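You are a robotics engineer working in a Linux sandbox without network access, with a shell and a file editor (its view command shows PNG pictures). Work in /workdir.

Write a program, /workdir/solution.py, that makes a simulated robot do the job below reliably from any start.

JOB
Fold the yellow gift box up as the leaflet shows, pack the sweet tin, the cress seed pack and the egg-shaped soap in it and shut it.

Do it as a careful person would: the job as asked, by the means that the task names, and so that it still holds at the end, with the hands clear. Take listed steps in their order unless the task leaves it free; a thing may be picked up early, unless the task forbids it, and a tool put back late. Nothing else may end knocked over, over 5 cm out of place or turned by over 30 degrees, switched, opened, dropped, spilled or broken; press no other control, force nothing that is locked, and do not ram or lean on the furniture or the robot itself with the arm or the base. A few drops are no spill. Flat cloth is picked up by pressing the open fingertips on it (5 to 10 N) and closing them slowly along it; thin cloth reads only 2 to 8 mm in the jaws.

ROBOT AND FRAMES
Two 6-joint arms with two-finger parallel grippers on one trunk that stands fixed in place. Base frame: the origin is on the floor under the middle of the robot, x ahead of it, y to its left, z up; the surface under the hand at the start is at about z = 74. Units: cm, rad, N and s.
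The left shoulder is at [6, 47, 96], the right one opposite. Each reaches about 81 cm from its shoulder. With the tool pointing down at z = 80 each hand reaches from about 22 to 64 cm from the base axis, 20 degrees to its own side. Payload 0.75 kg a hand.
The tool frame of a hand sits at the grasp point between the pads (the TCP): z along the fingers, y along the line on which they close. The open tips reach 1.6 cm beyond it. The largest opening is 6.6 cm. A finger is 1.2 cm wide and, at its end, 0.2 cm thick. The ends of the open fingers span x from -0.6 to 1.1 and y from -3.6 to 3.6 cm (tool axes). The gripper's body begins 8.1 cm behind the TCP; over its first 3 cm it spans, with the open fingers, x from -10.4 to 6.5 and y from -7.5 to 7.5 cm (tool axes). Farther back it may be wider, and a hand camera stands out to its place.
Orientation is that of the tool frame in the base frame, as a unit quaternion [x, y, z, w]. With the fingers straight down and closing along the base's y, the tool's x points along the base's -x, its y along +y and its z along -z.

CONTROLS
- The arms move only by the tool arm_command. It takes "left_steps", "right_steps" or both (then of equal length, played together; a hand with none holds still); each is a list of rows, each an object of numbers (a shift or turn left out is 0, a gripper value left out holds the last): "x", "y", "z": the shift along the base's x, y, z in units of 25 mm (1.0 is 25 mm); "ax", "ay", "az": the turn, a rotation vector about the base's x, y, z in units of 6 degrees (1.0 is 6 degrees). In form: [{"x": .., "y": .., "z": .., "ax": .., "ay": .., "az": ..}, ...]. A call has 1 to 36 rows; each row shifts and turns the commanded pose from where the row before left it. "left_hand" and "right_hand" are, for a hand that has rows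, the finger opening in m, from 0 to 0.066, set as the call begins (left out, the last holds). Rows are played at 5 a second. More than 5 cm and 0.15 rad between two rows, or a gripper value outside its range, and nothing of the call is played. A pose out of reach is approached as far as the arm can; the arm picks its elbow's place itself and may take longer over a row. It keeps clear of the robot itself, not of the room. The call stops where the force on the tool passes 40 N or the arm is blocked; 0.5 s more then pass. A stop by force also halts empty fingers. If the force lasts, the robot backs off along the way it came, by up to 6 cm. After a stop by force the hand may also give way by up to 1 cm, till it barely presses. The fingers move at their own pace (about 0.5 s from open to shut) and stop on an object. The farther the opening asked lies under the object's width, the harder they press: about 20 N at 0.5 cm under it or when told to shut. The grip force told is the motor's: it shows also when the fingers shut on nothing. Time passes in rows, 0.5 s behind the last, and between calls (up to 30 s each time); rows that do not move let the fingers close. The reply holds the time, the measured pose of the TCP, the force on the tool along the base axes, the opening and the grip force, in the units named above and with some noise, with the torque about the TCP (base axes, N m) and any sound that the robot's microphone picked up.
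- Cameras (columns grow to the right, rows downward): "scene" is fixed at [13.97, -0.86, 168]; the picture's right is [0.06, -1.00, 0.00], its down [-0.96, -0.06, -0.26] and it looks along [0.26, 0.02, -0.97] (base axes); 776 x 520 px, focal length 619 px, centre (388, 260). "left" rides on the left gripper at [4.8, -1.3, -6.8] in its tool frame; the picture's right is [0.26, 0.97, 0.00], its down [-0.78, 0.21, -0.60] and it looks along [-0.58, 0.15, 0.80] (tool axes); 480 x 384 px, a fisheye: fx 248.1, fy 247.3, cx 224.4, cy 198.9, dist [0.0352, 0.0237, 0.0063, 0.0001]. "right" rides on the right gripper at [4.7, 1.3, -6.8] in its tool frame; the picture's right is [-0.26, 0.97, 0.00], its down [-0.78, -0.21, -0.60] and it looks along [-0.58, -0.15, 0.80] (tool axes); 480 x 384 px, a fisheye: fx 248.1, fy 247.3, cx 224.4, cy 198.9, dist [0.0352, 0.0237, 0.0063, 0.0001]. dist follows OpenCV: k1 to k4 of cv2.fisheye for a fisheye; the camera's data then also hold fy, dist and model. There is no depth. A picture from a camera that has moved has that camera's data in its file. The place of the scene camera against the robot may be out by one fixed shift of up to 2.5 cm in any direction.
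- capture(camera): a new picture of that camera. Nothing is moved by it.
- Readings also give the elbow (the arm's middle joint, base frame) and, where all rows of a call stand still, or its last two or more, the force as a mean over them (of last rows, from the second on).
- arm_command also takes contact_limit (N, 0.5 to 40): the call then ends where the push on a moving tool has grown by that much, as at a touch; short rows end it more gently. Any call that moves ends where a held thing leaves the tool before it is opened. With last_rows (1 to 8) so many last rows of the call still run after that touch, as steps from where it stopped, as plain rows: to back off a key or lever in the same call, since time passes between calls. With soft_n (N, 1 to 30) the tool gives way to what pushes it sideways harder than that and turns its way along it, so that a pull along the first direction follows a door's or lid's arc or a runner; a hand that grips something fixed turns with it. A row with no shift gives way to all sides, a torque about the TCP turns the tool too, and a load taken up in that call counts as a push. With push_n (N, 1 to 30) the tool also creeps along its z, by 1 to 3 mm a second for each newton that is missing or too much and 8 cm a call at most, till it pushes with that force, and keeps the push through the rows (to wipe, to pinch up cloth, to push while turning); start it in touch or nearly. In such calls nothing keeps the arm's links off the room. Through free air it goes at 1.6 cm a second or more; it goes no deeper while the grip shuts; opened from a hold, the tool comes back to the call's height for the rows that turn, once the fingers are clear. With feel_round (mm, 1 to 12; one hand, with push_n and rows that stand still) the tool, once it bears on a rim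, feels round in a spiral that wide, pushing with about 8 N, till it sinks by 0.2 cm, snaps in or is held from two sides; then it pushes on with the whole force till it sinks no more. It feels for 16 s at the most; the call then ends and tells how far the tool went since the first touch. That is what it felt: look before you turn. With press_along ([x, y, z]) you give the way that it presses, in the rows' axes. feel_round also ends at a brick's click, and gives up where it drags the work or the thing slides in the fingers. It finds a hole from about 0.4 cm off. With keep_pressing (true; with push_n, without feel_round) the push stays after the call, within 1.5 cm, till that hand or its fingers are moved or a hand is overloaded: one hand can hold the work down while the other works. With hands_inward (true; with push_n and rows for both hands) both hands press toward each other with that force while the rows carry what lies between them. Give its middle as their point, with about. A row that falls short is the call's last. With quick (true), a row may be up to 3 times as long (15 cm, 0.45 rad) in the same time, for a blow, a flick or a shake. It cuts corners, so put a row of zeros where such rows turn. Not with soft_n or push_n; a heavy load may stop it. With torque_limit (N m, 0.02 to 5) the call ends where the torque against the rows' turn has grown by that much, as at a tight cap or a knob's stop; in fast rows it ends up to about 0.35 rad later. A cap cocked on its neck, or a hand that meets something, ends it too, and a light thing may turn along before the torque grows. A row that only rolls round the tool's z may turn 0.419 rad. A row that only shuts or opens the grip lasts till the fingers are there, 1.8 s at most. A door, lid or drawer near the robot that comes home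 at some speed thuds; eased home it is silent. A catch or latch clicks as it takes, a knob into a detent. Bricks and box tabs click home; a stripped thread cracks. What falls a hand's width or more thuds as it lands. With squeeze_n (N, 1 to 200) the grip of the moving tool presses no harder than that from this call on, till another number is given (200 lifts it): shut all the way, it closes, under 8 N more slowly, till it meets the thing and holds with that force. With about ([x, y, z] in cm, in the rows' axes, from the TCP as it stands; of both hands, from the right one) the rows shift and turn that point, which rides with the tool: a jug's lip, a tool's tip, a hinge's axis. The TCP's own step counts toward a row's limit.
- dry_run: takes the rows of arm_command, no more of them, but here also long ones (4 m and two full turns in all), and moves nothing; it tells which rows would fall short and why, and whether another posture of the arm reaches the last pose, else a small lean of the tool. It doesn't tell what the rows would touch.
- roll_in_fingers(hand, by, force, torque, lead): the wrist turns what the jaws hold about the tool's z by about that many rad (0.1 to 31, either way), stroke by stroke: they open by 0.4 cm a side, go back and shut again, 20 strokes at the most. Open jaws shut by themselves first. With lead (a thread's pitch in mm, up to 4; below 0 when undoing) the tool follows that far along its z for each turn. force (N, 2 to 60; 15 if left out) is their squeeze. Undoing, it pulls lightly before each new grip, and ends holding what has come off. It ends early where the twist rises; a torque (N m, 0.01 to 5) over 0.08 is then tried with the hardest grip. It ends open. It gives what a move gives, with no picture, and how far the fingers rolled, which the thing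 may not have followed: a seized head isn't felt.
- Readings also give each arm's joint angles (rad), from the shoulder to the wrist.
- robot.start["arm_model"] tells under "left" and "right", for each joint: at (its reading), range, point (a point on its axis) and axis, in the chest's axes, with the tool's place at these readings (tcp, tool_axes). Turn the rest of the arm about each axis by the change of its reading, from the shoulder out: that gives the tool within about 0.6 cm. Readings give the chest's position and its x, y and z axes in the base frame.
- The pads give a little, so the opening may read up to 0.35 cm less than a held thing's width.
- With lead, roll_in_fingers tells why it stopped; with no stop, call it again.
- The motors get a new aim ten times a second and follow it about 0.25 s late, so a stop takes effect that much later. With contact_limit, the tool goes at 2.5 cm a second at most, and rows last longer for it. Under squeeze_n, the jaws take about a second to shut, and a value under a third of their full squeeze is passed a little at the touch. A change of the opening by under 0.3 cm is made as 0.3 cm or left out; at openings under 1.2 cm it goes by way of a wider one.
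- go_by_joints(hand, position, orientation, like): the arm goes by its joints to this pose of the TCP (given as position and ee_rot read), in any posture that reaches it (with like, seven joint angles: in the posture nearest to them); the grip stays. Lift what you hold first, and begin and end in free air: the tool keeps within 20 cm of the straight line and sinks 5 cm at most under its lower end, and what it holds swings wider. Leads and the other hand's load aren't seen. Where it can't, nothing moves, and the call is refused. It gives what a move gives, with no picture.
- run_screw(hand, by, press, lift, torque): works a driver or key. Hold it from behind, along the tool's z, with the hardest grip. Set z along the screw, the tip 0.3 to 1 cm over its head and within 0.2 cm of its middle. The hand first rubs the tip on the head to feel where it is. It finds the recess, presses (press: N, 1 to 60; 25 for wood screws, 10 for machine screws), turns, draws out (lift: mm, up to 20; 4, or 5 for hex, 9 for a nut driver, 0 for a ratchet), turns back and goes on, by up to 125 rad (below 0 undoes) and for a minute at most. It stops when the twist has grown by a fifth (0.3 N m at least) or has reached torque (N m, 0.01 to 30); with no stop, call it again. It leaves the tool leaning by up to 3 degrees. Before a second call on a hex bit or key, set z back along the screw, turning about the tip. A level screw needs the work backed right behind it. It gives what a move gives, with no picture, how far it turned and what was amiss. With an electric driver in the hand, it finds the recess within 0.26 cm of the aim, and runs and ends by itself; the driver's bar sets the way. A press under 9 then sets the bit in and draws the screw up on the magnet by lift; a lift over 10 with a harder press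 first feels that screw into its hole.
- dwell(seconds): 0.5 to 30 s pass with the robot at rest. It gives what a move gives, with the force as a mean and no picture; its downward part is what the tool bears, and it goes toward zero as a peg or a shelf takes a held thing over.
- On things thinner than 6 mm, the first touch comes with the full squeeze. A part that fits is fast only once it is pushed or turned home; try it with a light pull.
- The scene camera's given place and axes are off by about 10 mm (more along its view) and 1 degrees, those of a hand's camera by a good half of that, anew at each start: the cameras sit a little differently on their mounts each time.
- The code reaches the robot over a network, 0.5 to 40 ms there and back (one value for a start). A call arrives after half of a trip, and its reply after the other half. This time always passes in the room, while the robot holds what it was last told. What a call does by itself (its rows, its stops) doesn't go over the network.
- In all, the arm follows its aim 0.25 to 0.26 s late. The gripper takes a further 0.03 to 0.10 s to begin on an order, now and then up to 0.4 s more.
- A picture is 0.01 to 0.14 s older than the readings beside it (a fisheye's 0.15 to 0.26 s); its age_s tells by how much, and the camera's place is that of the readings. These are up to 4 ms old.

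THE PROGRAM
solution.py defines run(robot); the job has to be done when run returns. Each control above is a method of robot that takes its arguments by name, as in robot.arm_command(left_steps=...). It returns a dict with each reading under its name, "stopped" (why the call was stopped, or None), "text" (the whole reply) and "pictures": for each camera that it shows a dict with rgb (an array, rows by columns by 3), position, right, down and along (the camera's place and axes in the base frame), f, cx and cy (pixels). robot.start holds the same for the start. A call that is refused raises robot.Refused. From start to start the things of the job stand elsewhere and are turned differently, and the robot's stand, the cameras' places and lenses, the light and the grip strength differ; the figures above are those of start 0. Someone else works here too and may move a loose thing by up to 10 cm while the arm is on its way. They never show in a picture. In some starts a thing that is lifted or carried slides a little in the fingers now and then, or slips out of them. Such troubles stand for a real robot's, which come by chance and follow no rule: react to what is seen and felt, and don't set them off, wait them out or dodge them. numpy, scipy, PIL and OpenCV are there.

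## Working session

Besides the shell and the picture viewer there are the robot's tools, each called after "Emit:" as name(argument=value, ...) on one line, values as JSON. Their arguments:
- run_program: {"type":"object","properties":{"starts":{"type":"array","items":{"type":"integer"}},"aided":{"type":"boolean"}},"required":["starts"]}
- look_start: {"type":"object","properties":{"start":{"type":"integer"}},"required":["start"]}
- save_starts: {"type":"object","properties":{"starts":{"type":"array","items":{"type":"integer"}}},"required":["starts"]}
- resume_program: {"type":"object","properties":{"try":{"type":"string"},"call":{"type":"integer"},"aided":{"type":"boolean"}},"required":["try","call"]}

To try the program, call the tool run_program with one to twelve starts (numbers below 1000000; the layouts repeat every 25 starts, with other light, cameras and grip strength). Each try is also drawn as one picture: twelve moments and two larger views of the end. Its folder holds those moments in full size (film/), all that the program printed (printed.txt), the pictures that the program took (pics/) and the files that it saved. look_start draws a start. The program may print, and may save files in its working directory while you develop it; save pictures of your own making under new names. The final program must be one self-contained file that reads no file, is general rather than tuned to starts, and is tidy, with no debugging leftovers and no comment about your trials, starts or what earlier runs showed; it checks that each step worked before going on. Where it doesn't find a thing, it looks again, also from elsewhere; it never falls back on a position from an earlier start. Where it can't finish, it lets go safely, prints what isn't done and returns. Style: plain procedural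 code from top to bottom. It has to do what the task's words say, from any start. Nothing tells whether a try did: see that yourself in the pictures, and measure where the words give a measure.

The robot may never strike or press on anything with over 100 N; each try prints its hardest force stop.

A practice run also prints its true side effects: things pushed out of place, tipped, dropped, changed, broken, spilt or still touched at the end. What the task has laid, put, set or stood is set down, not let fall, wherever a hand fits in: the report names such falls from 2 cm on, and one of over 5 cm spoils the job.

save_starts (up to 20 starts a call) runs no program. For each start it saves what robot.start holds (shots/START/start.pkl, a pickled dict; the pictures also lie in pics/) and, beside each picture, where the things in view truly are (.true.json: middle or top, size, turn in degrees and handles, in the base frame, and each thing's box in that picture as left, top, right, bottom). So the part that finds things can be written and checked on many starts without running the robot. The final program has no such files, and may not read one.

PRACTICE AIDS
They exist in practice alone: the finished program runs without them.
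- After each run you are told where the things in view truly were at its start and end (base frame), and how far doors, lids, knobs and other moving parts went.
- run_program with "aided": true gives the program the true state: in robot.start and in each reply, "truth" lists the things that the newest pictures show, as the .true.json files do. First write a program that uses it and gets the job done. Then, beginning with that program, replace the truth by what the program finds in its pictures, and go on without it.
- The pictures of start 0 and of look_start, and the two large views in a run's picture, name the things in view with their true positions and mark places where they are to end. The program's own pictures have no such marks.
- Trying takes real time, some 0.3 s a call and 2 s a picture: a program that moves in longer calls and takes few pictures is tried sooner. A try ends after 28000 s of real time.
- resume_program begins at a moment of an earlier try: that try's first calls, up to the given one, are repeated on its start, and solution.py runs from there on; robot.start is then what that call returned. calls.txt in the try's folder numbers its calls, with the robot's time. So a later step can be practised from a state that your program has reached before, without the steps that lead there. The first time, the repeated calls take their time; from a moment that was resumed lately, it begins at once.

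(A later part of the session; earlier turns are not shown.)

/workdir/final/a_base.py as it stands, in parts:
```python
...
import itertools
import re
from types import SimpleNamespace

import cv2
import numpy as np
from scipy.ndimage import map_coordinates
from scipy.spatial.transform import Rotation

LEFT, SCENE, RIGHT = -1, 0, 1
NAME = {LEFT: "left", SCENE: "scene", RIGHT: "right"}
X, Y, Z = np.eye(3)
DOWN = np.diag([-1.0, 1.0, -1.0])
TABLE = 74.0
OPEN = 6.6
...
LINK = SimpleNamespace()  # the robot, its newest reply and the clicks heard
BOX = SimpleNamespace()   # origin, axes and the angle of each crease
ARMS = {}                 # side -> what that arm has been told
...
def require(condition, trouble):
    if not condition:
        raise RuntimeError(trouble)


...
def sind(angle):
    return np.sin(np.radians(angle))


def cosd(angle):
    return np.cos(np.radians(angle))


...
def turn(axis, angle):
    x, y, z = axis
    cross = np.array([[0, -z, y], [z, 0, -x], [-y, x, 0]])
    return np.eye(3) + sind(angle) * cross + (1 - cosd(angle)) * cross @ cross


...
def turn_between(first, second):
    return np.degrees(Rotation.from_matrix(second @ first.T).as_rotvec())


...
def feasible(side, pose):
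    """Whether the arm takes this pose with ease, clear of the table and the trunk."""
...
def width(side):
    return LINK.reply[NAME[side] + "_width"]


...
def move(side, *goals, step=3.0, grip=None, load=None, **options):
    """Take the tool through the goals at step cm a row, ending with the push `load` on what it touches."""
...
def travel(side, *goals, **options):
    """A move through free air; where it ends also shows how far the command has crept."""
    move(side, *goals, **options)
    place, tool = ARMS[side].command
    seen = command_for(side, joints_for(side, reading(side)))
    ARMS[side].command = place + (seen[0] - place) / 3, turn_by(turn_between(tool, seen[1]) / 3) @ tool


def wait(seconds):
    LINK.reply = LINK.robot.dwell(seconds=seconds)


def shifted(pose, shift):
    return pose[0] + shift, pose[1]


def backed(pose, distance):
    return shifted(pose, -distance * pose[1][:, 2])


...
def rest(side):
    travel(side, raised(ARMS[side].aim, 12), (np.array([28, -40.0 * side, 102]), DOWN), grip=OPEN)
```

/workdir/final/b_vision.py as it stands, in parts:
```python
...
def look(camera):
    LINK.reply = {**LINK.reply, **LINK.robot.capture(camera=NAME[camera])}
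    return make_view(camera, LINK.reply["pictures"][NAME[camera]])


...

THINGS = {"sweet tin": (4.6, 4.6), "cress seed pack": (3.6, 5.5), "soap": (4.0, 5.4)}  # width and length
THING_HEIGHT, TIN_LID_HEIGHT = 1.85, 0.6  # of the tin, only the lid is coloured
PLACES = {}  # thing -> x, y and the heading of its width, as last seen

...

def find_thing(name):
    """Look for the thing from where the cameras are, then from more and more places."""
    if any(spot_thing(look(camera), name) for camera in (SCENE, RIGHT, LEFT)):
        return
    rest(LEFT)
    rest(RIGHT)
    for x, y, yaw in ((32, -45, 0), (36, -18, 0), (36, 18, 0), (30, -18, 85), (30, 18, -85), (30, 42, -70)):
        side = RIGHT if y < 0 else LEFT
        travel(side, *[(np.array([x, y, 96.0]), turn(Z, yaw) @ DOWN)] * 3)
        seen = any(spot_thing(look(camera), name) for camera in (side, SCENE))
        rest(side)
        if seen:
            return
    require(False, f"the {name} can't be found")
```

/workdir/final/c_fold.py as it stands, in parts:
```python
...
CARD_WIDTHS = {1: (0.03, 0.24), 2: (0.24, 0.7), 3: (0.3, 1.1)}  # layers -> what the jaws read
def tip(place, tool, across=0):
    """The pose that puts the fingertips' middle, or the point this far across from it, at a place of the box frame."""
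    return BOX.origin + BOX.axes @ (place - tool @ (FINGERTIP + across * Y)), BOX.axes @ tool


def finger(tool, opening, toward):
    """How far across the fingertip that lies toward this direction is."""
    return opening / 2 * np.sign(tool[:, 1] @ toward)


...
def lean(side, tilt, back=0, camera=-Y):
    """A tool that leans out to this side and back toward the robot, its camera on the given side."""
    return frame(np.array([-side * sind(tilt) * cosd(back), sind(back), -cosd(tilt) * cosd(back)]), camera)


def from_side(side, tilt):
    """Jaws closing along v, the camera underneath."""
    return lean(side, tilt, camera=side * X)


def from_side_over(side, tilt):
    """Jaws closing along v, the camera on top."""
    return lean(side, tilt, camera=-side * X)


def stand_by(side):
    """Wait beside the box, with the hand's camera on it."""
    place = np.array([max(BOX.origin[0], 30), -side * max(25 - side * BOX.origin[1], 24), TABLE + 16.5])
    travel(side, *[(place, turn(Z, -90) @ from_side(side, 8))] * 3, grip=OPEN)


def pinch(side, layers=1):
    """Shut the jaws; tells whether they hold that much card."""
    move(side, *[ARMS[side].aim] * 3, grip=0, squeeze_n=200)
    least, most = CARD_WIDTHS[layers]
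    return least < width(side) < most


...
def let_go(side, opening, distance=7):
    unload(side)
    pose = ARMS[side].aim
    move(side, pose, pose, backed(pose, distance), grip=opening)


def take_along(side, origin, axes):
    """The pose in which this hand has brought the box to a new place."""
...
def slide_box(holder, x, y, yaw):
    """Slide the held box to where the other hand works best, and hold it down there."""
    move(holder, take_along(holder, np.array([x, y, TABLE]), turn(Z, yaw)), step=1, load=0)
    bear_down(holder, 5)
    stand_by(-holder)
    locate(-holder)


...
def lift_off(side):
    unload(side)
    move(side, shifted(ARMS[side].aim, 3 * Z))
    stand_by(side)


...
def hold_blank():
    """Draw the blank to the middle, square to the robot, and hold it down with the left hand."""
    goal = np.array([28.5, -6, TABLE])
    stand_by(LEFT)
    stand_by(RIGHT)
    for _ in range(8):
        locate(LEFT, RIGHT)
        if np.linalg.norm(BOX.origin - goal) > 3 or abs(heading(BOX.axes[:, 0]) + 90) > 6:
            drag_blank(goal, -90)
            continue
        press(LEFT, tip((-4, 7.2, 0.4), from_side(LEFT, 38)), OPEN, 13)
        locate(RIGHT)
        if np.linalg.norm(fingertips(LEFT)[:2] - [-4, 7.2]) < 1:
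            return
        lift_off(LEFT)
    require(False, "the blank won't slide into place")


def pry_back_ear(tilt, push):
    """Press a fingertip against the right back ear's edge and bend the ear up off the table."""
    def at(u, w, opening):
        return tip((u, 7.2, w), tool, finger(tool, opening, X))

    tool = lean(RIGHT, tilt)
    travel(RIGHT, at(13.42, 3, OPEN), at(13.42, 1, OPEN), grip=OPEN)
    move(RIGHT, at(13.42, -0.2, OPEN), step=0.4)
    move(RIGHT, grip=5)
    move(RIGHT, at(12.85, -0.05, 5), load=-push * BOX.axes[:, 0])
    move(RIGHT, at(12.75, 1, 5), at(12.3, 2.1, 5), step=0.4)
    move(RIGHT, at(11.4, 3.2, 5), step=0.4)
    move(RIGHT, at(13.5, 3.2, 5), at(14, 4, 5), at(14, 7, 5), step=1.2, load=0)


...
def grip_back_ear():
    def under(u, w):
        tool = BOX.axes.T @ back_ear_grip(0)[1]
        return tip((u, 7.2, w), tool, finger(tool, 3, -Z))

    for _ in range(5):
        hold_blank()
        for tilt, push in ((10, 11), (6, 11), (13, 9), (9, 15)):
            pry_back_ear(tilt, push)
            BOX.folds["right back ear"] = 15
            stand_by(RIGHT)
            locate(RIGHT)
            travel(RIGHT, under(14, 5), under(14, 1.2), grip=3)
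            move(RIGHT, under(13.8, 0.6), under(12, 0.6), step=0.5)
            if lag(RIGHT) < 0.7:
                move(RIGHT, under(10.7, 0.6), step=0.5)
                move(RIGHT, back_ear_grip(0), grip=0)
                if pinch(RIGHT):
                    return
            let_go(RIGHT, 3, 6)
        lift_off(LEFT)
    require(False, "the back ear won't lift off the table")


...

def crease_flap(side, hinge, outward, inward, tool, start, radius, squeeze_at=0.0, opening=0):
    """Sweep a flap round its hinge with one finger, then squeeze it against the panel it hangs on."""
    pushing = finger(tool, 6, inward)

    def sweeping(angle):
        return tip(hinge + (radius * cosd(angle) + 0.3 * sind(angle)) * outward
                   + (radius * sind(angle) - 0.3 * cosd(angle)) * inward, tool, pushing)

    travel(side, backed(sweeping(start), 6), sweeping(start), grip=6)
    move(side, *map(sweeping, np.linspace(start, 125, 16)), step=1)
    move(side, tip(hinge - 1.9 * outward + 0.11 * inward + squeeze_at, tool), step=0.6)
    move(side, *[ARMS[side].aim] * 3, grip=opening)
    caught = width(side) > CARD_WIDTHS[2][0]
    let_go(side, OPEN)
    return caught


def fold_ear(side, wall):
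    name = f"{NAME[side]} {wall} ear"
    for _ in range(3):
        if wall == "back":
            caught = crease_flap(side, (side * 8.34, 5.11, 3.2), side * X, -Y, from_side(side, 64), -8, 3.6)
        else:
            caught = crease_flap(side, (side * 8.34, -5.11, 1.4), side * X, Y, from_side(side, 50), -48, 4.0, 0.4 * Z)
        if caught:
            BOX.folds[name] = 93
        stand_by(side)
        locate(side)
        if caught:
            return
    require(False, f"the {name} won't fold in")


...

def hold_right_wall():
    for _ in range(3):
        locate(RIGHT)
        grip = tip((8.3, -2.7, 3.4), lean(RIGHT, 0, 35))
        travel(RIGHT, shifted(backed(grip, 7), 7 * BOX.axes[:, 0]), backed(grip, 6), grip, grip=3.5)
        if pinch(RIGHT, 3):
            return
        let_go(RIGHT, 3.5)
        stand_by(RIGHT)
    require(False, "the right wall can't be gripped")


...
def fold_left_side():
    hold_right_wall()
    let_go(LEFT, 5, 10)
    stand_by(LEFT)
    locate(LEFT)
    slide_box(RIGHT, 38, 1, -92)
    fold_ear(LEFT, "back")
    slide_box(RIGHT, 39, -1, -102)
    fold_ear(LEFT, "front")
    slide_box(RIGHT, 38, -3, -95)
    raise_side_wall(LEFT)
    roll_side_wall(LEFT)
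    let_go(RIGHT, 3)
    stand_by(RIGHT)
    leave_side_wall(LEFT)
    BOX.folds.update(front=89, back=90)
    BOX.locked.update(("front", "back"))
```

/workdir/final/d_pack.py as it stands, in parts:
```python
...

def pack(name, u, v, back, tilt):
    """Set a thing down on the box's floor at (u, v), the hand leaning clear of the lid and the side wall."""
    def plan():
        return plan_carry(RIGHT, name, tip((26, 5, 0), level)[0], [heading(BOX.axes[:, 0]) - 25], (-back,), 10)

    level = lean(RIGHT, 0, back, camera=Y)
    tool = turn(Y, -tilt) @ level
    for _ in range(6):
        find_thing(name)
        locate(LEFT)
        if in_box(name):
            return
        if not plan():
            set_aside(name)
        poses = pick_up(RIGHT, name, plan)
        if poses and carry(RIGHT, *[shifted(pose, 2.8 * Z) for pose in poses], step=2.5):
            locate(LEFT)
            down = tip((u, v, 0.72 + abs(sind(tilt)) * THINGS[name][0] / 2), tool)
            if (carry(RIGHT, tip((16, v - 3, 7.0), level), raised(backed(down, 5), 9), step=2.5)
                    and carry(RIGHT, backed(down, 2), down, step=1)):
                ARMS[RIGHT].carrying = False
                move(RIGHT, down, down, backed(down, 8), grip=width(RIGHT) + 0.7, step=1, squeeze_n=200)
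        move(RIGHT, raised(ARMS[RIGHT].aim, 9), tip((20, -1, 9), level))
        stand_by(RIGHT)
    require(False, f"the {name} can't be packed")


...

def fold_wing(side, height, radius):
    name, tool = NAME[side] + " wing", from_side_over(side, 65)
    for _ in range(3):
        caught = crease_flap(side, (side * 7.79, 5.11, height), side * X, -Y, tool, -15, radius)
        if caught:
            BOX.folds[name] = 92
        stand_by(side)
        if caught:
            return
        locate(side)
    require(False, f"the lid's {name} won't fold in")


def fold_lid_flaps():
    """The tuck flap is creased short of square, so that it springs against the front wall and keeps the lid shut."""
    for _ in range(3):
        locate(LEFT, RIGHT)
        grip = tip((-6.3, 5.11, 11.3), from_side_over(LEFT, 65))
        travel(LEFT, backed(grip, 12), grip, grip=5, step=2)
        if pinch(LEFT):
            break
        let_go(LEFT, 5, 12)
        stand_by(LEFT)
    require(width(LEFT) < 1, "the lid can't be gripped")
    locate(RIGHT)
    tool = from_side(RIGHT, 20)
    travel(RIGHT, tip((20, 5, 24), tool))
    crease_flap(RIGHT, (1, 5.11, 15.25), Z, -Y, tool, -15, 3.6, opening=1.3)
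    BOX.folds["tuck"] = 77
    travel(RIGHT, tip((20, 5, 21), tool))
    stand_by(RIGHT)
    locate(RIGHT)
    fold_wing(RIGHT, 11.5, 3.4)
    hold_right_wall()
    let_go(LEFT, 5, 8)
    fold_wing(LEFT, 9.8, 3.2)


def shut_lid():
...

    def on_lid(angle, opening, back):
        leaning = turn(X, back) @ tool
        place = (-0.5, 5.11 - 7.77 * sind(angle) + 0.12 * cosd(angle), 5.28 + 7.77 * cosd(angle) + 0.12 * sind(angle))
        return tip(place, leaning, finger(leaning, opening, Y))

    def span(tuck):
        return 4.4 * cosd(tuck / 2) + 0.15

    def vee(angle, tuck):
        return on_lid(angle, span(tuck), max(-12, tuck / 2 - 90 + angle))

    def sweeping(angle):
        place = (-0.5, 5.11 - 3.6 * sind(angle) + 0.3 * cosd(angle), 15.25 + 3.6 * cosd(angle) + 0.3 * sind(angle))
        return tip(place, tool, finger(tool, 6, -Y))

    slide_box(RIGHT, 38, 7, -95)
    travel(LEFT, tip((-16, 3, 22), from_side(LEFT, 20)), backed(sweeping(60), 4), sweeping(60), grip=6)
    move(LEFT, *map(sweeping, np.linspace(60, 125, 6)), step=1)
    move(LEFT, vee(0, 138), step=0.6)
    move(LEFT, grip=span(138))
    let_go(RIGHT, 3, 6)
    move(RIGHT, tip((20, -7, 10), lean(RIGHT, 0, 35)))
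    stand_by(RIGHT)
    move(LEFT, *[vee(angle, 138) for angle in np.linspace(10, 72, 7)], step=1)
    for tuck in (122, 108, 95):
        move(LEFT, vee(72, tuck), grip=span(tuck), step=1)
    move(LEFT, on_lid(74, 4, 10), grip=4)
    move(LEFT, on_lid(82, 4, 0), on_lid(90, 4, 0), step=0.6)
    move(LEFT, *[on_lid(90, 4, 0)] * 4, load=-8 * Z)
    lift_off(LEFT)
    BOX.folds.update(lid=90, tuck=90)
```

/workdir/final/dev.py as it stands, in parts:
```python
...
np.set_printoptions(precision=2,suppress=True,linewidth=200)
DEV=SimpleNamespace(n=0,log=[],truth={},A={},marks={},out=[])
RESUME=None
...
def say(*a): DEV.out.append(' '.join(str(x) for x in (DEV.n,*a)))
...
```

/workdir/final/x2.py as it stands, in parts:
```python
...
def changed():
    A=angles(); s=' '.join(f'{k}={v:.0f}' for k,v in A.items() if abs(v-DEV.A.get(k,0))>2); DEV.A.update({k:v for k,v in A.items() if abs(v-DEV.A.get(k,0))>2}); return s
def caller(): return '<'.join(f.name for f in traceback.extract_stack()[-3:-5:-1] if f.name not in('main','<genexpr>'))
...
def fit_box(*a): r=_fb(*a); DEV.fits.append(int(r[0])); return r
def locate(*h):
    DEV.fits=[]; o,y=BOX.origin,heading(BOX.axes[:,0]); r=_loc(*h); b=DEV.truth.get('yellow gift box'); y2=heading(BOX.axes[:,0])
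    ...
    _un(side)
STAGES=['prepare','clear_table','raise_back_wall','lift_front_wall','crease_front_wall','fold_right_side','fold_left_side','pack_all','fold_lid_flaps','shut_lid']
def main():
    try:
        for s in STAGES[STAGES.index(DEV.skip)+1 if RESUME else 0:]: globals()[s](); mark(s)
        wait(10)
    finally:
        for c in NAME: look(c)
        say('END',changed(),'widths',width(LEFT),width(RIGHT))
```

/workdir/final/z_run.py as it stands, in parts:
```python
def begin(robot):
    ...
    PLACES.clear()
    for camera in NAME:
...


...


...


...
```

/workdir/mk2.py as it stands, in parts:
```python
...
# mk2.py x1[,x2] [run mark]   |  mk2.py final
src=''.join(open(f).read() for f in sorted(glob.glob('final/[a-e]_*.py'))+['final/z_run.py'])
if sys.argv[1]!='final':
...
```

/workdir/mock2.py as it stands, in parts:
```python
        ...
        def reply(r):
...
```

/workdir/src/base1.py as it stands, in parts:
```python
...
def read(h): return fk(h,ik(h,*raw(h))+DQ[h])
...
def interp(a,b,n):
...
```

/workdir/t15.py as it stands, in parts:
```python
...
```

```bash
cd /workdir && sed -i 's/marks={},out=\[\])/marks={},out=[],fits=[])/' final/dev.py && python mk2.py x2 && python t32.py
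```

```text
1: tuck w1.17 f2.1 | tuck 0>16:458 40>40:503 60>60:499 77>77:502 95>95:499 | lid 90>88:901 82>87:947 70>85:938 53>60:757 15>26:832
    [-0.36 -4.55  5.46] 0.17    [-0.45 -4.64  5.24] 0.17
14: tuck w1.18 f2.9 | tuck 0>0:254 40>40:255 60>61:264 77>77:256 95>93:258 | lid 90>87:620 82>87:612 70>87:610 53>54:470 15>29:466
    [-0.51 -4.52  5.49] 0.16    [-0.55 -4.53  5.2 ] 0.24
5: tuck w1.2 f2.3 | tuck 0>10:342 40>40:378 60>60:378 77>83:389 95>93:376 | lid 90>88:801 82>88:811 70>87:820 53>52:616 15>18:642
    [-0.65 -4.67  5.49] 0.17    [-0.69 -4.71  5.2 ] 0.28
19: tuck w1.22 f3.1 | tuck 0>13:468 40>40:510 60>61:514 77>81:517 95>91:516 | lid 90>89:778 82>88:783 70>77:753 53>60:698 15>19:730
    [-0.39 -4.51  5.55] 0.23    [-0.48 -4.61  5.22] 0.19
12: tuck w1.2 f2.5 | tuck 0>13:441 40>40:470 60>60:471 77>79:477 95>95:476 | lid 90>89:427 82>88:427 70>85:424 53>55:359 15>17:636
16: tuck w1.17 f2.1 | tuck 0>4:323 40>40:305 60>61:308 77>77:310 95>94:308 | lid 90>92:366 82>92:404 70>89:403 53>47:342 15>17:511
10: tuck w1.27 f6.1 | tuck 0>7:463 40>40:453 60>61:453 77>81:465 95>92:455 | lid 90>93:447 82>88:424 70>86:400 53>49:373 15>17:541
2: tuck w1.29 f5.4 | tuck 0>8:417 40>40:406 60>60:410 77>82:424 95>87:413 | lid 90>92:446 82>88:453 70>88:448 53>48:347 15>17:559
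```

```bash
cd /workdir && cp -r final final_052 && python - <<'E'
import re
def sub(f,a,b):
    s=open(f).read(); assert s.count(a)==1,(f,a,s.count(a)); open(f,'w').write(s.replace(a,b))
def fn(f,name,new):
    s=open(f).read(); m=re.search(r'^def '+name+r'\(.*?(?=\n\n\n|\n*\Z)',s,re.S|re.M); assert m,name
    open(f,'w').write(s[:m.start()]+new.strip('\n')+s[m.end():])
open('ed.py','w').write('''import re
def sub(f,a,b):
    s=open(f).read(); assert s.count(a)==1,(f,a,s.count(a)); open(f,'w').write(s.replace(a,b))
def fn(f,name,new):
    s=open(f).read(); m=re.search(r'^def '+name+r'\\(.*?(?=\\n\\n\\n|\\n*\\Z)',s,re.S|re.M); assert m,name
    open(f,'w').write(s[:m.start()]+new.strip('\\n')+s[m.end():])
A,B,C,D,R='final/a_base.py','final/b_vision.py','final/c_fold.py','final/d_pack.py','final/z_run.py'
''')
A,B,C,D,R='final/a_base.py','final/b_vision.py','final/c_fold.py','final/d_pack.py','final/z_run.py'
fn(C,'pry_back_ear','''
def pry_back_ear(tilt):
    """Press a fingertip against the right back ear's edge and bend the ear up off the table."""
    def at(u, w, opening):
        return tip((u, 7.2, w), tool, finger(tool, opening, X))

    tool = lean(RIGHT, tilt)
    for push in (11, 9, 13):
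        travel(RIGHT, at(13.8, 2, OPEN), at(13.42, 0.8, OPEN), grip=OPEN, load=0)
        move(RIGHT, at(13.42, -0.15, OPEN), step=0.4)
        move(RIGHT, at(13.42, -0.15, OPEN), at(12.85, -0.05, 5), grip=5, load=-push * BOX.axes[:, 0])
        move(RIGHT, at(12.8, 0.7, 5), step=0.4)
        if lag(RIGHT) < 0.8:  # the edge still bears the push, so it has risen with the finger
            break
    for u, w in ((12.75, 0.9), (12.7, 1.1), (12.6, 1.3)):
        move(RIGHT, *[at(u, w, 5)] * 3)
    move(RIGHT, at(12.3, 2.1, 5), at(11.4, 3.2, 5), step=0.4)
    move(RIGHT, at(13.5, 3.2, 5), at(14, 4, 5), at(14, 7, 5), step=1.2, load=0)
''')
sub(C,'''    for _ in range(5):
        hold_blank()
        for tilt, push in ((10, 11), (6, 11), (13, 9), (9, 15)):
            pry_back_ear(tilt, push)
''','''    for _ in range(8):
        hold_blank()
        for tilt in (4, 7, 3, 10):
            pry_back_ear(tilt)
''')
fn(C,'crease_flap','''
def crease_flap(side, hinge, outward, inward, tool, start, radius, give=0, squeeze_at=0.0, opening=0):
    """Sweep a flap round its hinge, which yields by `give`, then squeeze it against the panel it hangs on.

    Tells whether the jaws felt the folded flap.
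    """
    pushing = finger(tool, 6, inward)

    def sweeping(angle):
        ahead = radius * sind(angle) - 0.3 * cosd(angle) + np.interp(angle, [0, 30, 110], [0, give, 0])
        return tip(hinge + (radius * cosd(angle) + 0.3 * sind(angle)) * outward + ahead * inward, tool, pushing)

    travel(side, backed(sweeping(start), 6), sweeping(start), grip=6)
    move(side, *map(sweeping, np.linspace(start, 125, 16)), step=1)
    move(side, tip(hinge - 1.9 * outward + 0.11 * inward + squeeze_at, tool), step=0.6)
    move(side, *[ARMS[side].aim] * 3, grip=opening)
    caught = width(side) > CARD_WIDTHS[2][0] and LINK.reply[NAME[side] + "_finger_force"] > 0.8
    let_go(side, OPEN)
    return caught
''')
sub(C,"-48, 4.0, 0.4 * Z)","-48, 4.0,\n                                 squeeze_at=0.4 * Z)")
fn(C,'hold_right_wall','''
def side_wall_grip(side):
    return tip((side * 8.3, -2.7, 3.4), lean(side, 0, 35))


def hold_side_wall(side):
    for _ in range(3):
        locate(side)
        grip = side_wall_grip(side)
        travel(side, shifted(backed(grip, 7), side * 7 * BOX.axes[:, 0]), backed(grip, 6), grip, grip=3.5)
        if pinch(side, 3):
            return
        let_go(side, 3.5)
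        stand_by(side)
    require(False, f"the {NAME[side]} wall can't be gripped")
''')
sub(C,"    hold_right_wall()\n","    hold_side_wall(RIGHT)\n")
sub(D,"    hold_right_wall()\n","    hold_side_wall(RIGHT)\n")
sub(B,'''

THINGS = {''','''

def see_lid(*hands):
    """Bring the box's place and the lid's angle up to date, wherever the lid may stand."""
    views = [look(camera) for camera in (SCENE, *hands)]
    fits = [fit_box(views, BOX.origin, BOX.axes, {**BOX.folds, "lid": guess}) for guess in range(0, 91, 15)]
    _, BOX.origin, BOX.axes, folds = max(fits, key=lambda fit: fit[0])
    BOX.folds["lid"] = folds["lid"]


THINGS = {''')
fn(D,'fold_wing','''
def fold_wing(side, height, give):
    name, tool = NAME[side] + " wing", from_side_over(side, 65)
    for _ in range(3):
        hinge = LID_HINGE + side * 7.79 * X + height * up_lid(BOX.folds["lid"])
        caught = crease_flap(side, hinge, side * X, -Y, tool, -15, 3.4, give)
        stand_by(side)
        if caught:
            BOX.folds[name] = 92
            return
        see_lid(side)
    require(False, f"the lid's {name} won't fold in")
''')
sub(D,'''def fold_wing(''','''LID_HINGE = np.array([0, 5.11, 5.28])
LID_LENGTH = 9.97


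def up_lid(angle):
    """The way from hinge to tip of a lid that is turned by this angle from upright."""
    return cosd(angle) * Z - sind(angle) * Y


def fold_wing(''')
sub(D,'''    crease_flap(RIGHT, (1, 5.11, 15.25), Z, -Y, tool, -15, 3.6, opening=1.3)
''','''    creased = any(crease_flap(RIGHT, LID_HINGE + [1, 0, LID_LENGTH], Z, -Y, tool, -15, 3.6, opening=1.3) for _ in range(3))
    require(creased, "the tuck flap won't fold in")
''')
sub(D,"fold_wing(RIGHT, 11.5, 3.4)","fold_wing(RIGHT, 6.2, 0)")
sub(D,"fold_wing(LEFT, 9.8, 3.2)","fold_wing(LEFT, 3.8, 1.2)")
fn(D,'shut_lid','''
def on_lid(angle, opening, back):
    """The left hand's rear fingertip on the outside of the lid, the tool leaning back by this angle."""
    tool = turn(X, back) @ from_side(LEFT, 14)
    return tip(LID_HINGE - 0.5 * X + 7.77 * up_lid(angle) + 0.12 * up_lid(angle - 90), tool, finger(tool, opening, Y))


def span(tuck):
    """The opening that holds lid and tuck flap as a V, with the flap folded by this angle."""
    return 4.4 * cosd(tuck / 2) + 0.15


def vee(angle, tuck):
    return on_lid(angle, span(tuck), max(-12, tuck / 2 - 90 + angle))


def grip_lid(angle):
    """Sweep the tuck flap down with the left hand's front finger, until it lies between the jaws with the lid."""
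    def sweeping(tuck):
        corner = LID_HINGE - 0.5 * X + LID_LENGTH * up_lid(angle)
        return tip(corner + 3.6 * up_lid(angle + tuck) + 0.3 * up_lid(angle + tuck - 90), tool, finger(tool, 6, -Y))

    tool = turn(X, angle / 2) @ from_side(LEFT, 14)
    travel(LEFT, tip((-16, 3, 22), from_side(LEFT, 20)), backed(sweeping(60), 4), sweeping(60), grip=6)
    move(LEFT, *map(sweeping, np.linspace(60, 125, 6)), step=1)
    move(LEFT, vee(angle, 138), step=0.6)
    move(LEFT, grip=span(138))


def lower_lid(start):
    """Turn the lid down until the tuck flap is behind the front wall, let the flap out and press the lid home."""
    move(LEFT, *[vee(angle, 138) for angle in np.linspace(start, 72, 8)], step=1)
    for tuck in (122, 108, 95):
        move(LEFT, vee(72, tuck), grip=span(tuck), step=1)
    move(LEFT, on_lid(74, 4, 10), grip=4)
    move(LEFT, on_lid(82, 4, 0), on_lid(90, 4, 0), step=0.6)
    move(LEFT, *[on_lid(90, 4, 0)] * 4, load=-8 * Z)
    lift_off(LEFT)


def shut_lid():
    slide_box(RIGHT, 38, 7, -95)
    see_lid(LEFT)
    grip_lid(BOX.folds["lid"])
    let_go(RIGHT, 3, 6)
    move(RIGHT, tip((20, -7, 10), lean(RIGHT, 0, 35)))
    stand_by(RIGHT)
    for _ in range(3):
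        lower_lid(BOX.folds["lid"])
        wait(5)
        see_lid(LEFT, RIGHT)
        if BOX.folds["lid"] > 78:
            return
        grip_lid(BOX.folds["lid"])
    require(False, "the lid won't stay shut")
''')
sub(D,'''def pack(name''','''def centre_box():
    """Find the open box and, if it has been moved, slide it back to where the hands work on it."""
    goal, axes = np.array([37.5, -2.5, TABLE]), turn(Z, -96)
    locate(LEFT)
    if np.linalg.norm(BOX.origin - goal) < 3.5 and np.linalg.norm(turn_between(BOX.axes, axes)) < 12:
        return
    side = LEFT if feasible(LEFT, side_wall_grip(LEFT)) else RIGHT
    if not ARMS[side].carrying:
        hold_side_wall(side)
        move(side, take_along(side, goal, axes), step=1)
        let_go(side, 3)
        stand_by(side)
        locate(LEFT)


def pack(name''')
sub(D,'''        find_thing(name)
        locate(LEFT)
        if in_box''','''        centre_box()
        find_thing(name)
        if in_box''')
sub(D,'''            locate(LEFT)
            down =''','''            centre_box()
            down =''')
sub(D,'''        locate(LEFT, RIGHT)
        grip = tip((-6.3''','''        centre_box()
        grip = tip((-6.3''')
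s=open(R).read().rstrip()+'''


def withdraw(side):
    """Set down what the hand carries, let go and move clear."""
    arm = ARMS[side]
    while arm.carrying and arm.aim[0][2] > TABLE + 2.3 and lag(side) < 0.8:
        move(side, shifted(arm.aim, -0.5 * Z))
    arm.carrying = False
    let_go(side, width(side) + 2.5, 8)
    rest(side)


def run(robot):
    steps = [("finding the blank", prepare), ("making room on the table", clear_table),
             ("raising the back wall", raise_back_wall), ("raising the front wall", lift_front_wall),
             ("creasing the front wall", crease_front_wall), ("folding the right side", fold_right_side),
             ("folding the left side", fold_left_side), ("packing the three things", pack_all),
             ("folding the lid's flaps", fold_lid_flaps), ("shutting the lid", shut_lid)]
    begin(robot)
    try:
        while steps:
            steps[0][1]()
            steps.pop(0)
    except (RuntimeError, robot.Refused) as trouble:
        print(f"Stopped: {trouble}. Not done: {', '.join(task for task, _ in steps)}.")
    for side in (LEFT, RIGHT):
        try:
            withdraw(side)
        except (RuntimeError, robot.Refused) as trouble:
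            print(f"The {NAME[side]} hand isn't back at rest: {trouble}.")

'''
open(R,'w').write(s)
sub('final/x2.py',"        wait(10)\n","        for side in (LEFT,RIGHT): withdraw(side)\n")
sub('final/x2.py',"STAGES=","""_sl=see_lid
def see_lid(*h): DEV.fits=[]; _sl(*h); say('see_lid',DEV.fits,round(BOX.folds['lid']),changed())
_lag=lag
def lag(side):
    r=_lag(side)
    if 'back_ear' in caller(): say('lag',caller()[:4],round(r,1))
    return r
STAGES=""")
E
python mk2.py x2 && cat mock2.py | head -70
```

```text
import sys,pickle,numpy as np, solution as M, kin, traceback
from scipy.spatial.transform import Rotation as Rot
from t15 import truth
G=dict(vars(kin)); G['HANDS']=('left','right'); exec(open('src/chk.py').read(),G)
N=M.NAME
def go(s):
    T=truth(s); T['soap']=T['egg-shaped soap']; opens={'left':6.6,'right':6.6}; P={n:np.array([*T[n]['centre'][:2],T[n]['yaw']+90*(n[0]=='c')]) for n in M.THINGS}; held={}; SEEN={}
    class R:
        Refused=KeyError
        def __init__(r): r.start=pickle.load(open(f'shots/{s}/start.pkl','rb')); r.n=0
        def reply(r):
            o=dict(text='click',stopped=None,time=r.n)
            for k in (-1,1):
                p,Q=M.ARMS[k].aim; h=N[k]; w=max(opens[h],.08 if any(f.name=='pinch' for f in traceback.extract_stack()) and not any(f.name=='hold_right_wall' for f in traceback.extract_stack()) else .5)
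                if opens[h]>1 and h in held: P[held.pop(h)]=np.array([*(p+Q@[.3,0,1.4])[:2],M.heading(Q[:,1])])
                for n in P:
                    if opens[h]==0 and np.linalg.norm(p-[*P[n][:2],75])<2.2: held[h]=n
                if h in held: w=M.THINGS[held[h]][0]
                o.update({h+'_position':p,h+'_ee_rot':Rot.from_matrix(Q).as_quat(),h+'_width':w,h+'_finger_force':1,h+'_wrist_force':[0,0,0]})
            return o
        def arm_command(r,**k):
            r.n+=1
            for h in opens:
                if h+'_hand' in k: opens[h]=k[h+'_hand']*100
            W=G['WORST']; E=M.card_edges(M.BOX.origin,M.BOX.axes,M.BOX.folds)[:,0]
            st=[f for f in traceback.extract_stack() if 'solution' in f.filename and f.name not in('move','send','call','main','run','carry')]; free=any(f.name=='travel' for f in st)
            if 'left_steps' in k and 'right_steps' in k:
                n=len(ROWS)//2; ROWS[:]=[(a[0],{'left':a[1]['left'],'right':b[1]['right']}) for a,b in zip(ROWS[:n],ROWS[n:])]
            for side,poses in ROWS:
                G['check'](poses,opens); p,Q=poses[N[side]]; Y=(E-p)@Q
                if not any(f.name in('slide_box','rock_box') for f in st[-1:]):
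                  for m,(_,eq) in G['hand_cloud'](N[side],opens[N[side]]).items():
                    d=round(float((Y@eq[:,:3].T+eq[:,3]).max(1).min()),1)
                    if d<.5 and m[0]!='f' or d<0 and free: W[m+'-card']=min(d,W.get(m+'-card',9))
            ROWS.clear(); W2={k:v for k,v in W.items() if not('reach' in k and v>2.5 or 'finger' in k and 'table' in k and v>-.6)}
            key='<'.join(f'{f.name}:{f.lineno}' for f in st[::-1] if f.name!='travel')
            if W2 and SEEN.get('last')!=W2: print(s,key[:60],W2)
            SEEN['last']=W2; W.clear(); return r.reply()
        def dwell(r,**k): return r.reply()
    def cal(): b=T['yellow gift box']; M.BOX.origin=np.array([*b['centre'][:2],74.]); M.BOX.axes=M.turn(M.Z,b['yaw'])
    def spot(v,n): M.PLACES[n]=P[n].copy(); return True
    M.calibrate=cal; M.bear_down=lambda *a:None; M.look=lambda c:None; M.spot_thing=spot; M.locate=lambda *h,**k:dict(M.BOX.folds); M.crease_angle=lambda n,*a,**k:M.BOX.folds.get(n,0)
    r=R(); M.begin(r)
    try:
        for st in M.STAGES[:int(sys.argv[1])]: getattr(M,st)()
    except RuntimeError as e: print(s,'FAIL',e)
ROWS=[]; _row=M.row_to
def row(side,pose,load): r=_row(side,pose,load); ROWS.append((side,{N[k]:M.ARMS[k].aim for k in(-1,1)})); return r
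M.row_to=row
for s in sys.argv[2:]: go(int(s))
```

```bash
cd /workdir && python - <<'E'
from ed import *
sub('mock2.py',"f.name=='hold_right_wall'","f.name=='hold_side_wall'")
sub('mock2.py',"    r=R(); M.begin(r)\n","""    LID=iter([0,53,90]); M.see_lid=lambda *h:M.BOX.folds.update(lid=next(LID))
    SH=iter([(0,9),(8,0),(0,-9),(-7,0),(7,-7),(7,7)]); cb=M.__dict__.setdefault('_cb',M.centre_box)
    def cb2(): M.BOX.origin=M.BOX.origin+[*next(SH,(0,0)),0]; cb()
    M.centre_box=cb2
    r=R(); M.begin(r)
""")
E
python mock2.py 10 17 2>&1 | grep -n "centre\|pack\|lid\|wing\|FAIL\|Error\|hold_side" | cut -c1-220 | head -50
```

```text
5:17 hold_side_wall:1017<fold_left_side:1036 {'finger1-card': -0.1}
21:17 hold_side_wall:1017<centre_box:1162<pack:1177<pack_all:1328 {'finger-1-card': -0.2}
22:17 hold_side_wall:1017<centre_box:1162<pack:1185<pack_all:1328 {'finger-1-card': -0.2}
23:17 centre_box:1163<pack:1185<pack_all:1328 {'d405-card': -0.7}
24:17 hold_side_wall:1017<centre_box:1162<pack:1177<pack_all:1328 {'finger-1-card': -0.2}
25:17 hold_side_wall:1017<centre_box:1162<pack:1177<pack_all:1329 {'r finger-1-trunk': 1.68, 'r cube-trunk': 0.0, 'r rail-trunk': 0.83, 'finger1-card': -0.2}
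26:17 pinch:683<pinch:1405<hold_side_wall:1018<centre_box:1162<pac {'r finger-1-trunk': 1.85, 'r rail-trunk': 0.83, 'r cube-trunk': 0.0}
27:17 centre_box:1163<pack:1177<pack_all:1329 {'r rail-trunk': 1.53, 'r cube-trunk': 0.0}
28:17 hold_side_wall:1017<centre_box:1162<pack:1185<pack_all:1329 {'finger-1-card': -0.2}
29:17 centre_box:1163<pack:1185<pack_all:1329 {'d405-card': -0.5}
30:17 hold_side_wall:1017<centre_box:1162<pack:1177<pack_all:1329 {'finger-1-card': -0.2}
31:17 hold_side_wall:1017<fold_lid_flaps:1241 {'finger1-card': -0.2}
32:17 lower_lid:1279<shut_lid:1293 {'rail-card': 0.1}
33:17 lower_lid:1280<shut_lid:1293 {'rail-card': -1.2}
34:17 lower_lid:1281<shut_lid:1293 {'rail-card': -0.9}
35:17 lift_off:750<lower_lid:1282<shut_lid:1293 {'rail-card': -1.0}
36:17 stand_by:678<lift_off:751<lower_lid:1282<shut_lid:1293 {'finger1-card': -1.4}
```

```bash
cd /workdir && python - <<'E'
from ed import *
fn(C,'side_wall_grip','''
def side_wall_grip(side):
    """A pinch on this wall that leans as far from the lid as the trunk allows, or None."""
    grips = (tip((side * 8.3, -2.7, 3.4), lean(side, 0, back)) for back in (35, 26, 17))
    return next((grip for grip in grips if feasible(side, grip)), None)
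''')
sub(C,'''        grip = side_wall_grip(side)
''','''        grip = side_wall_grip(side)
        require(grip, "the box is out of reach")
''')
sub(D,"LEFT if feasible(LEFT, side_wall_grip(LEFT)) else","LEFT if side_wall_grip(LEFT) else")
E
python mk2.py x2 && python - <<'E'
from solution import *
for x in (27,29,31,33,35,36,37,40,44,48):
    o=[]
    for y in (-12,-7,-2,3,8):
        BOX.origin=np.array([x,y,74.]); BOX.axes=turn(Z,-92)
        o.append([g and round(np.degrees(np.arccos(-g[1][2,2]))) for g in map(side_wall_grip,(-1,1))])
    print(x,o)
E
python mock2.py 10 17 2>&1 | grep "centre\|FAIL\|Error" | grep -v "finger-\?1-card': -0.2}" | cut -c1-220 | head
```

```text
27 [[None, None], [None, None], [None, None], [None, None], [None, None]]
29 [[None, None], [None, None], [None, None], [None, None], [None, None]]
31 [[None, None], [None, None], [None, None], [None, None], [None, None]]
33 [[17, 17], [17, 17], [17, 17], [17, 17], [17, 17]]
35 [[35, 26], [35, 26], [35, 26], [35, 26], [35, 26]]
36 [[35, 35], [35, 35], [35, 35], [35, 35], [35, 35]]
37 [[35, 35], [35, 35], [35, 35], [35, 35], [35, 35]]
40 [[35, 35], [35, 35], [35, 35], [35, 35], [35, 35]]
44 [[35, 35], [35, 35], [35, 35], [35, 35], [35, 35]]
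48 [[None, 35], [35, 35], [35, 35], [35, 35], [35, 35]]
17 centre_box:1166<pack:1188<pack_all:1331 {'d405-card': -0.7}
17 FAIL the box is out of reach
```

```bash
cd /workdir && python - <<'E'
from ed import *
sub(C,'''    grips = (tip((side * 8.3, -2.7, 3.4), lean(side, 0, back)) for back in (35, 26, 17))
''','''    tools = lean(side, 0, 35), lean(side, 0, 26), lean(side, 0, 6, camera=Y)
    grips = (tip((side * 8.3, -2.7, 3.4), tool) for tool in tools)
''')
E
python mk2.py x2 && python - <<'E'
from solution import *
for x in (27,29,31,33,35):
    o=[]
    for y in (-12,-7,-2,3,8):
        BOX.origin=np.array([x,y,74.]); BOX.axes=turn(Z,-92)
        o.append([g and round(np.degrees(np.arccos(-g[1][2,2]))) for g in map(side_wall_grip,(-1,1))])
    print(x,o)
E
python mock2.py 10 17 2>&1 | grep "centre\|FAIL\|Error" | grep -v "finger-\?1-card': -0.2}" | cut -c1-220 | head
```

```text
27 [[6, 6], [6, 6], [6, 6], [6, 6], [6, 6]]
29 [[6, 6], [6, 6], [6, 6], [6, 6], [6, 6]]
31 [[6, 6], [6, 6], [6, 6], [6, 6], [6, 6]]
33 [[6, 6], [6, 6], [6, 6], [6, 6], [6, 6]]
35 [[35, 26], [35, 26], [35, 26], [35, 26], [35, 26]]
17 centre_box:1167<pack:1189<pack_all:1332 {'d405-card': -0.7}
17 centre_box:1167<pack:1189<pack_all:1333 {'d405-card': -0.5}
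```

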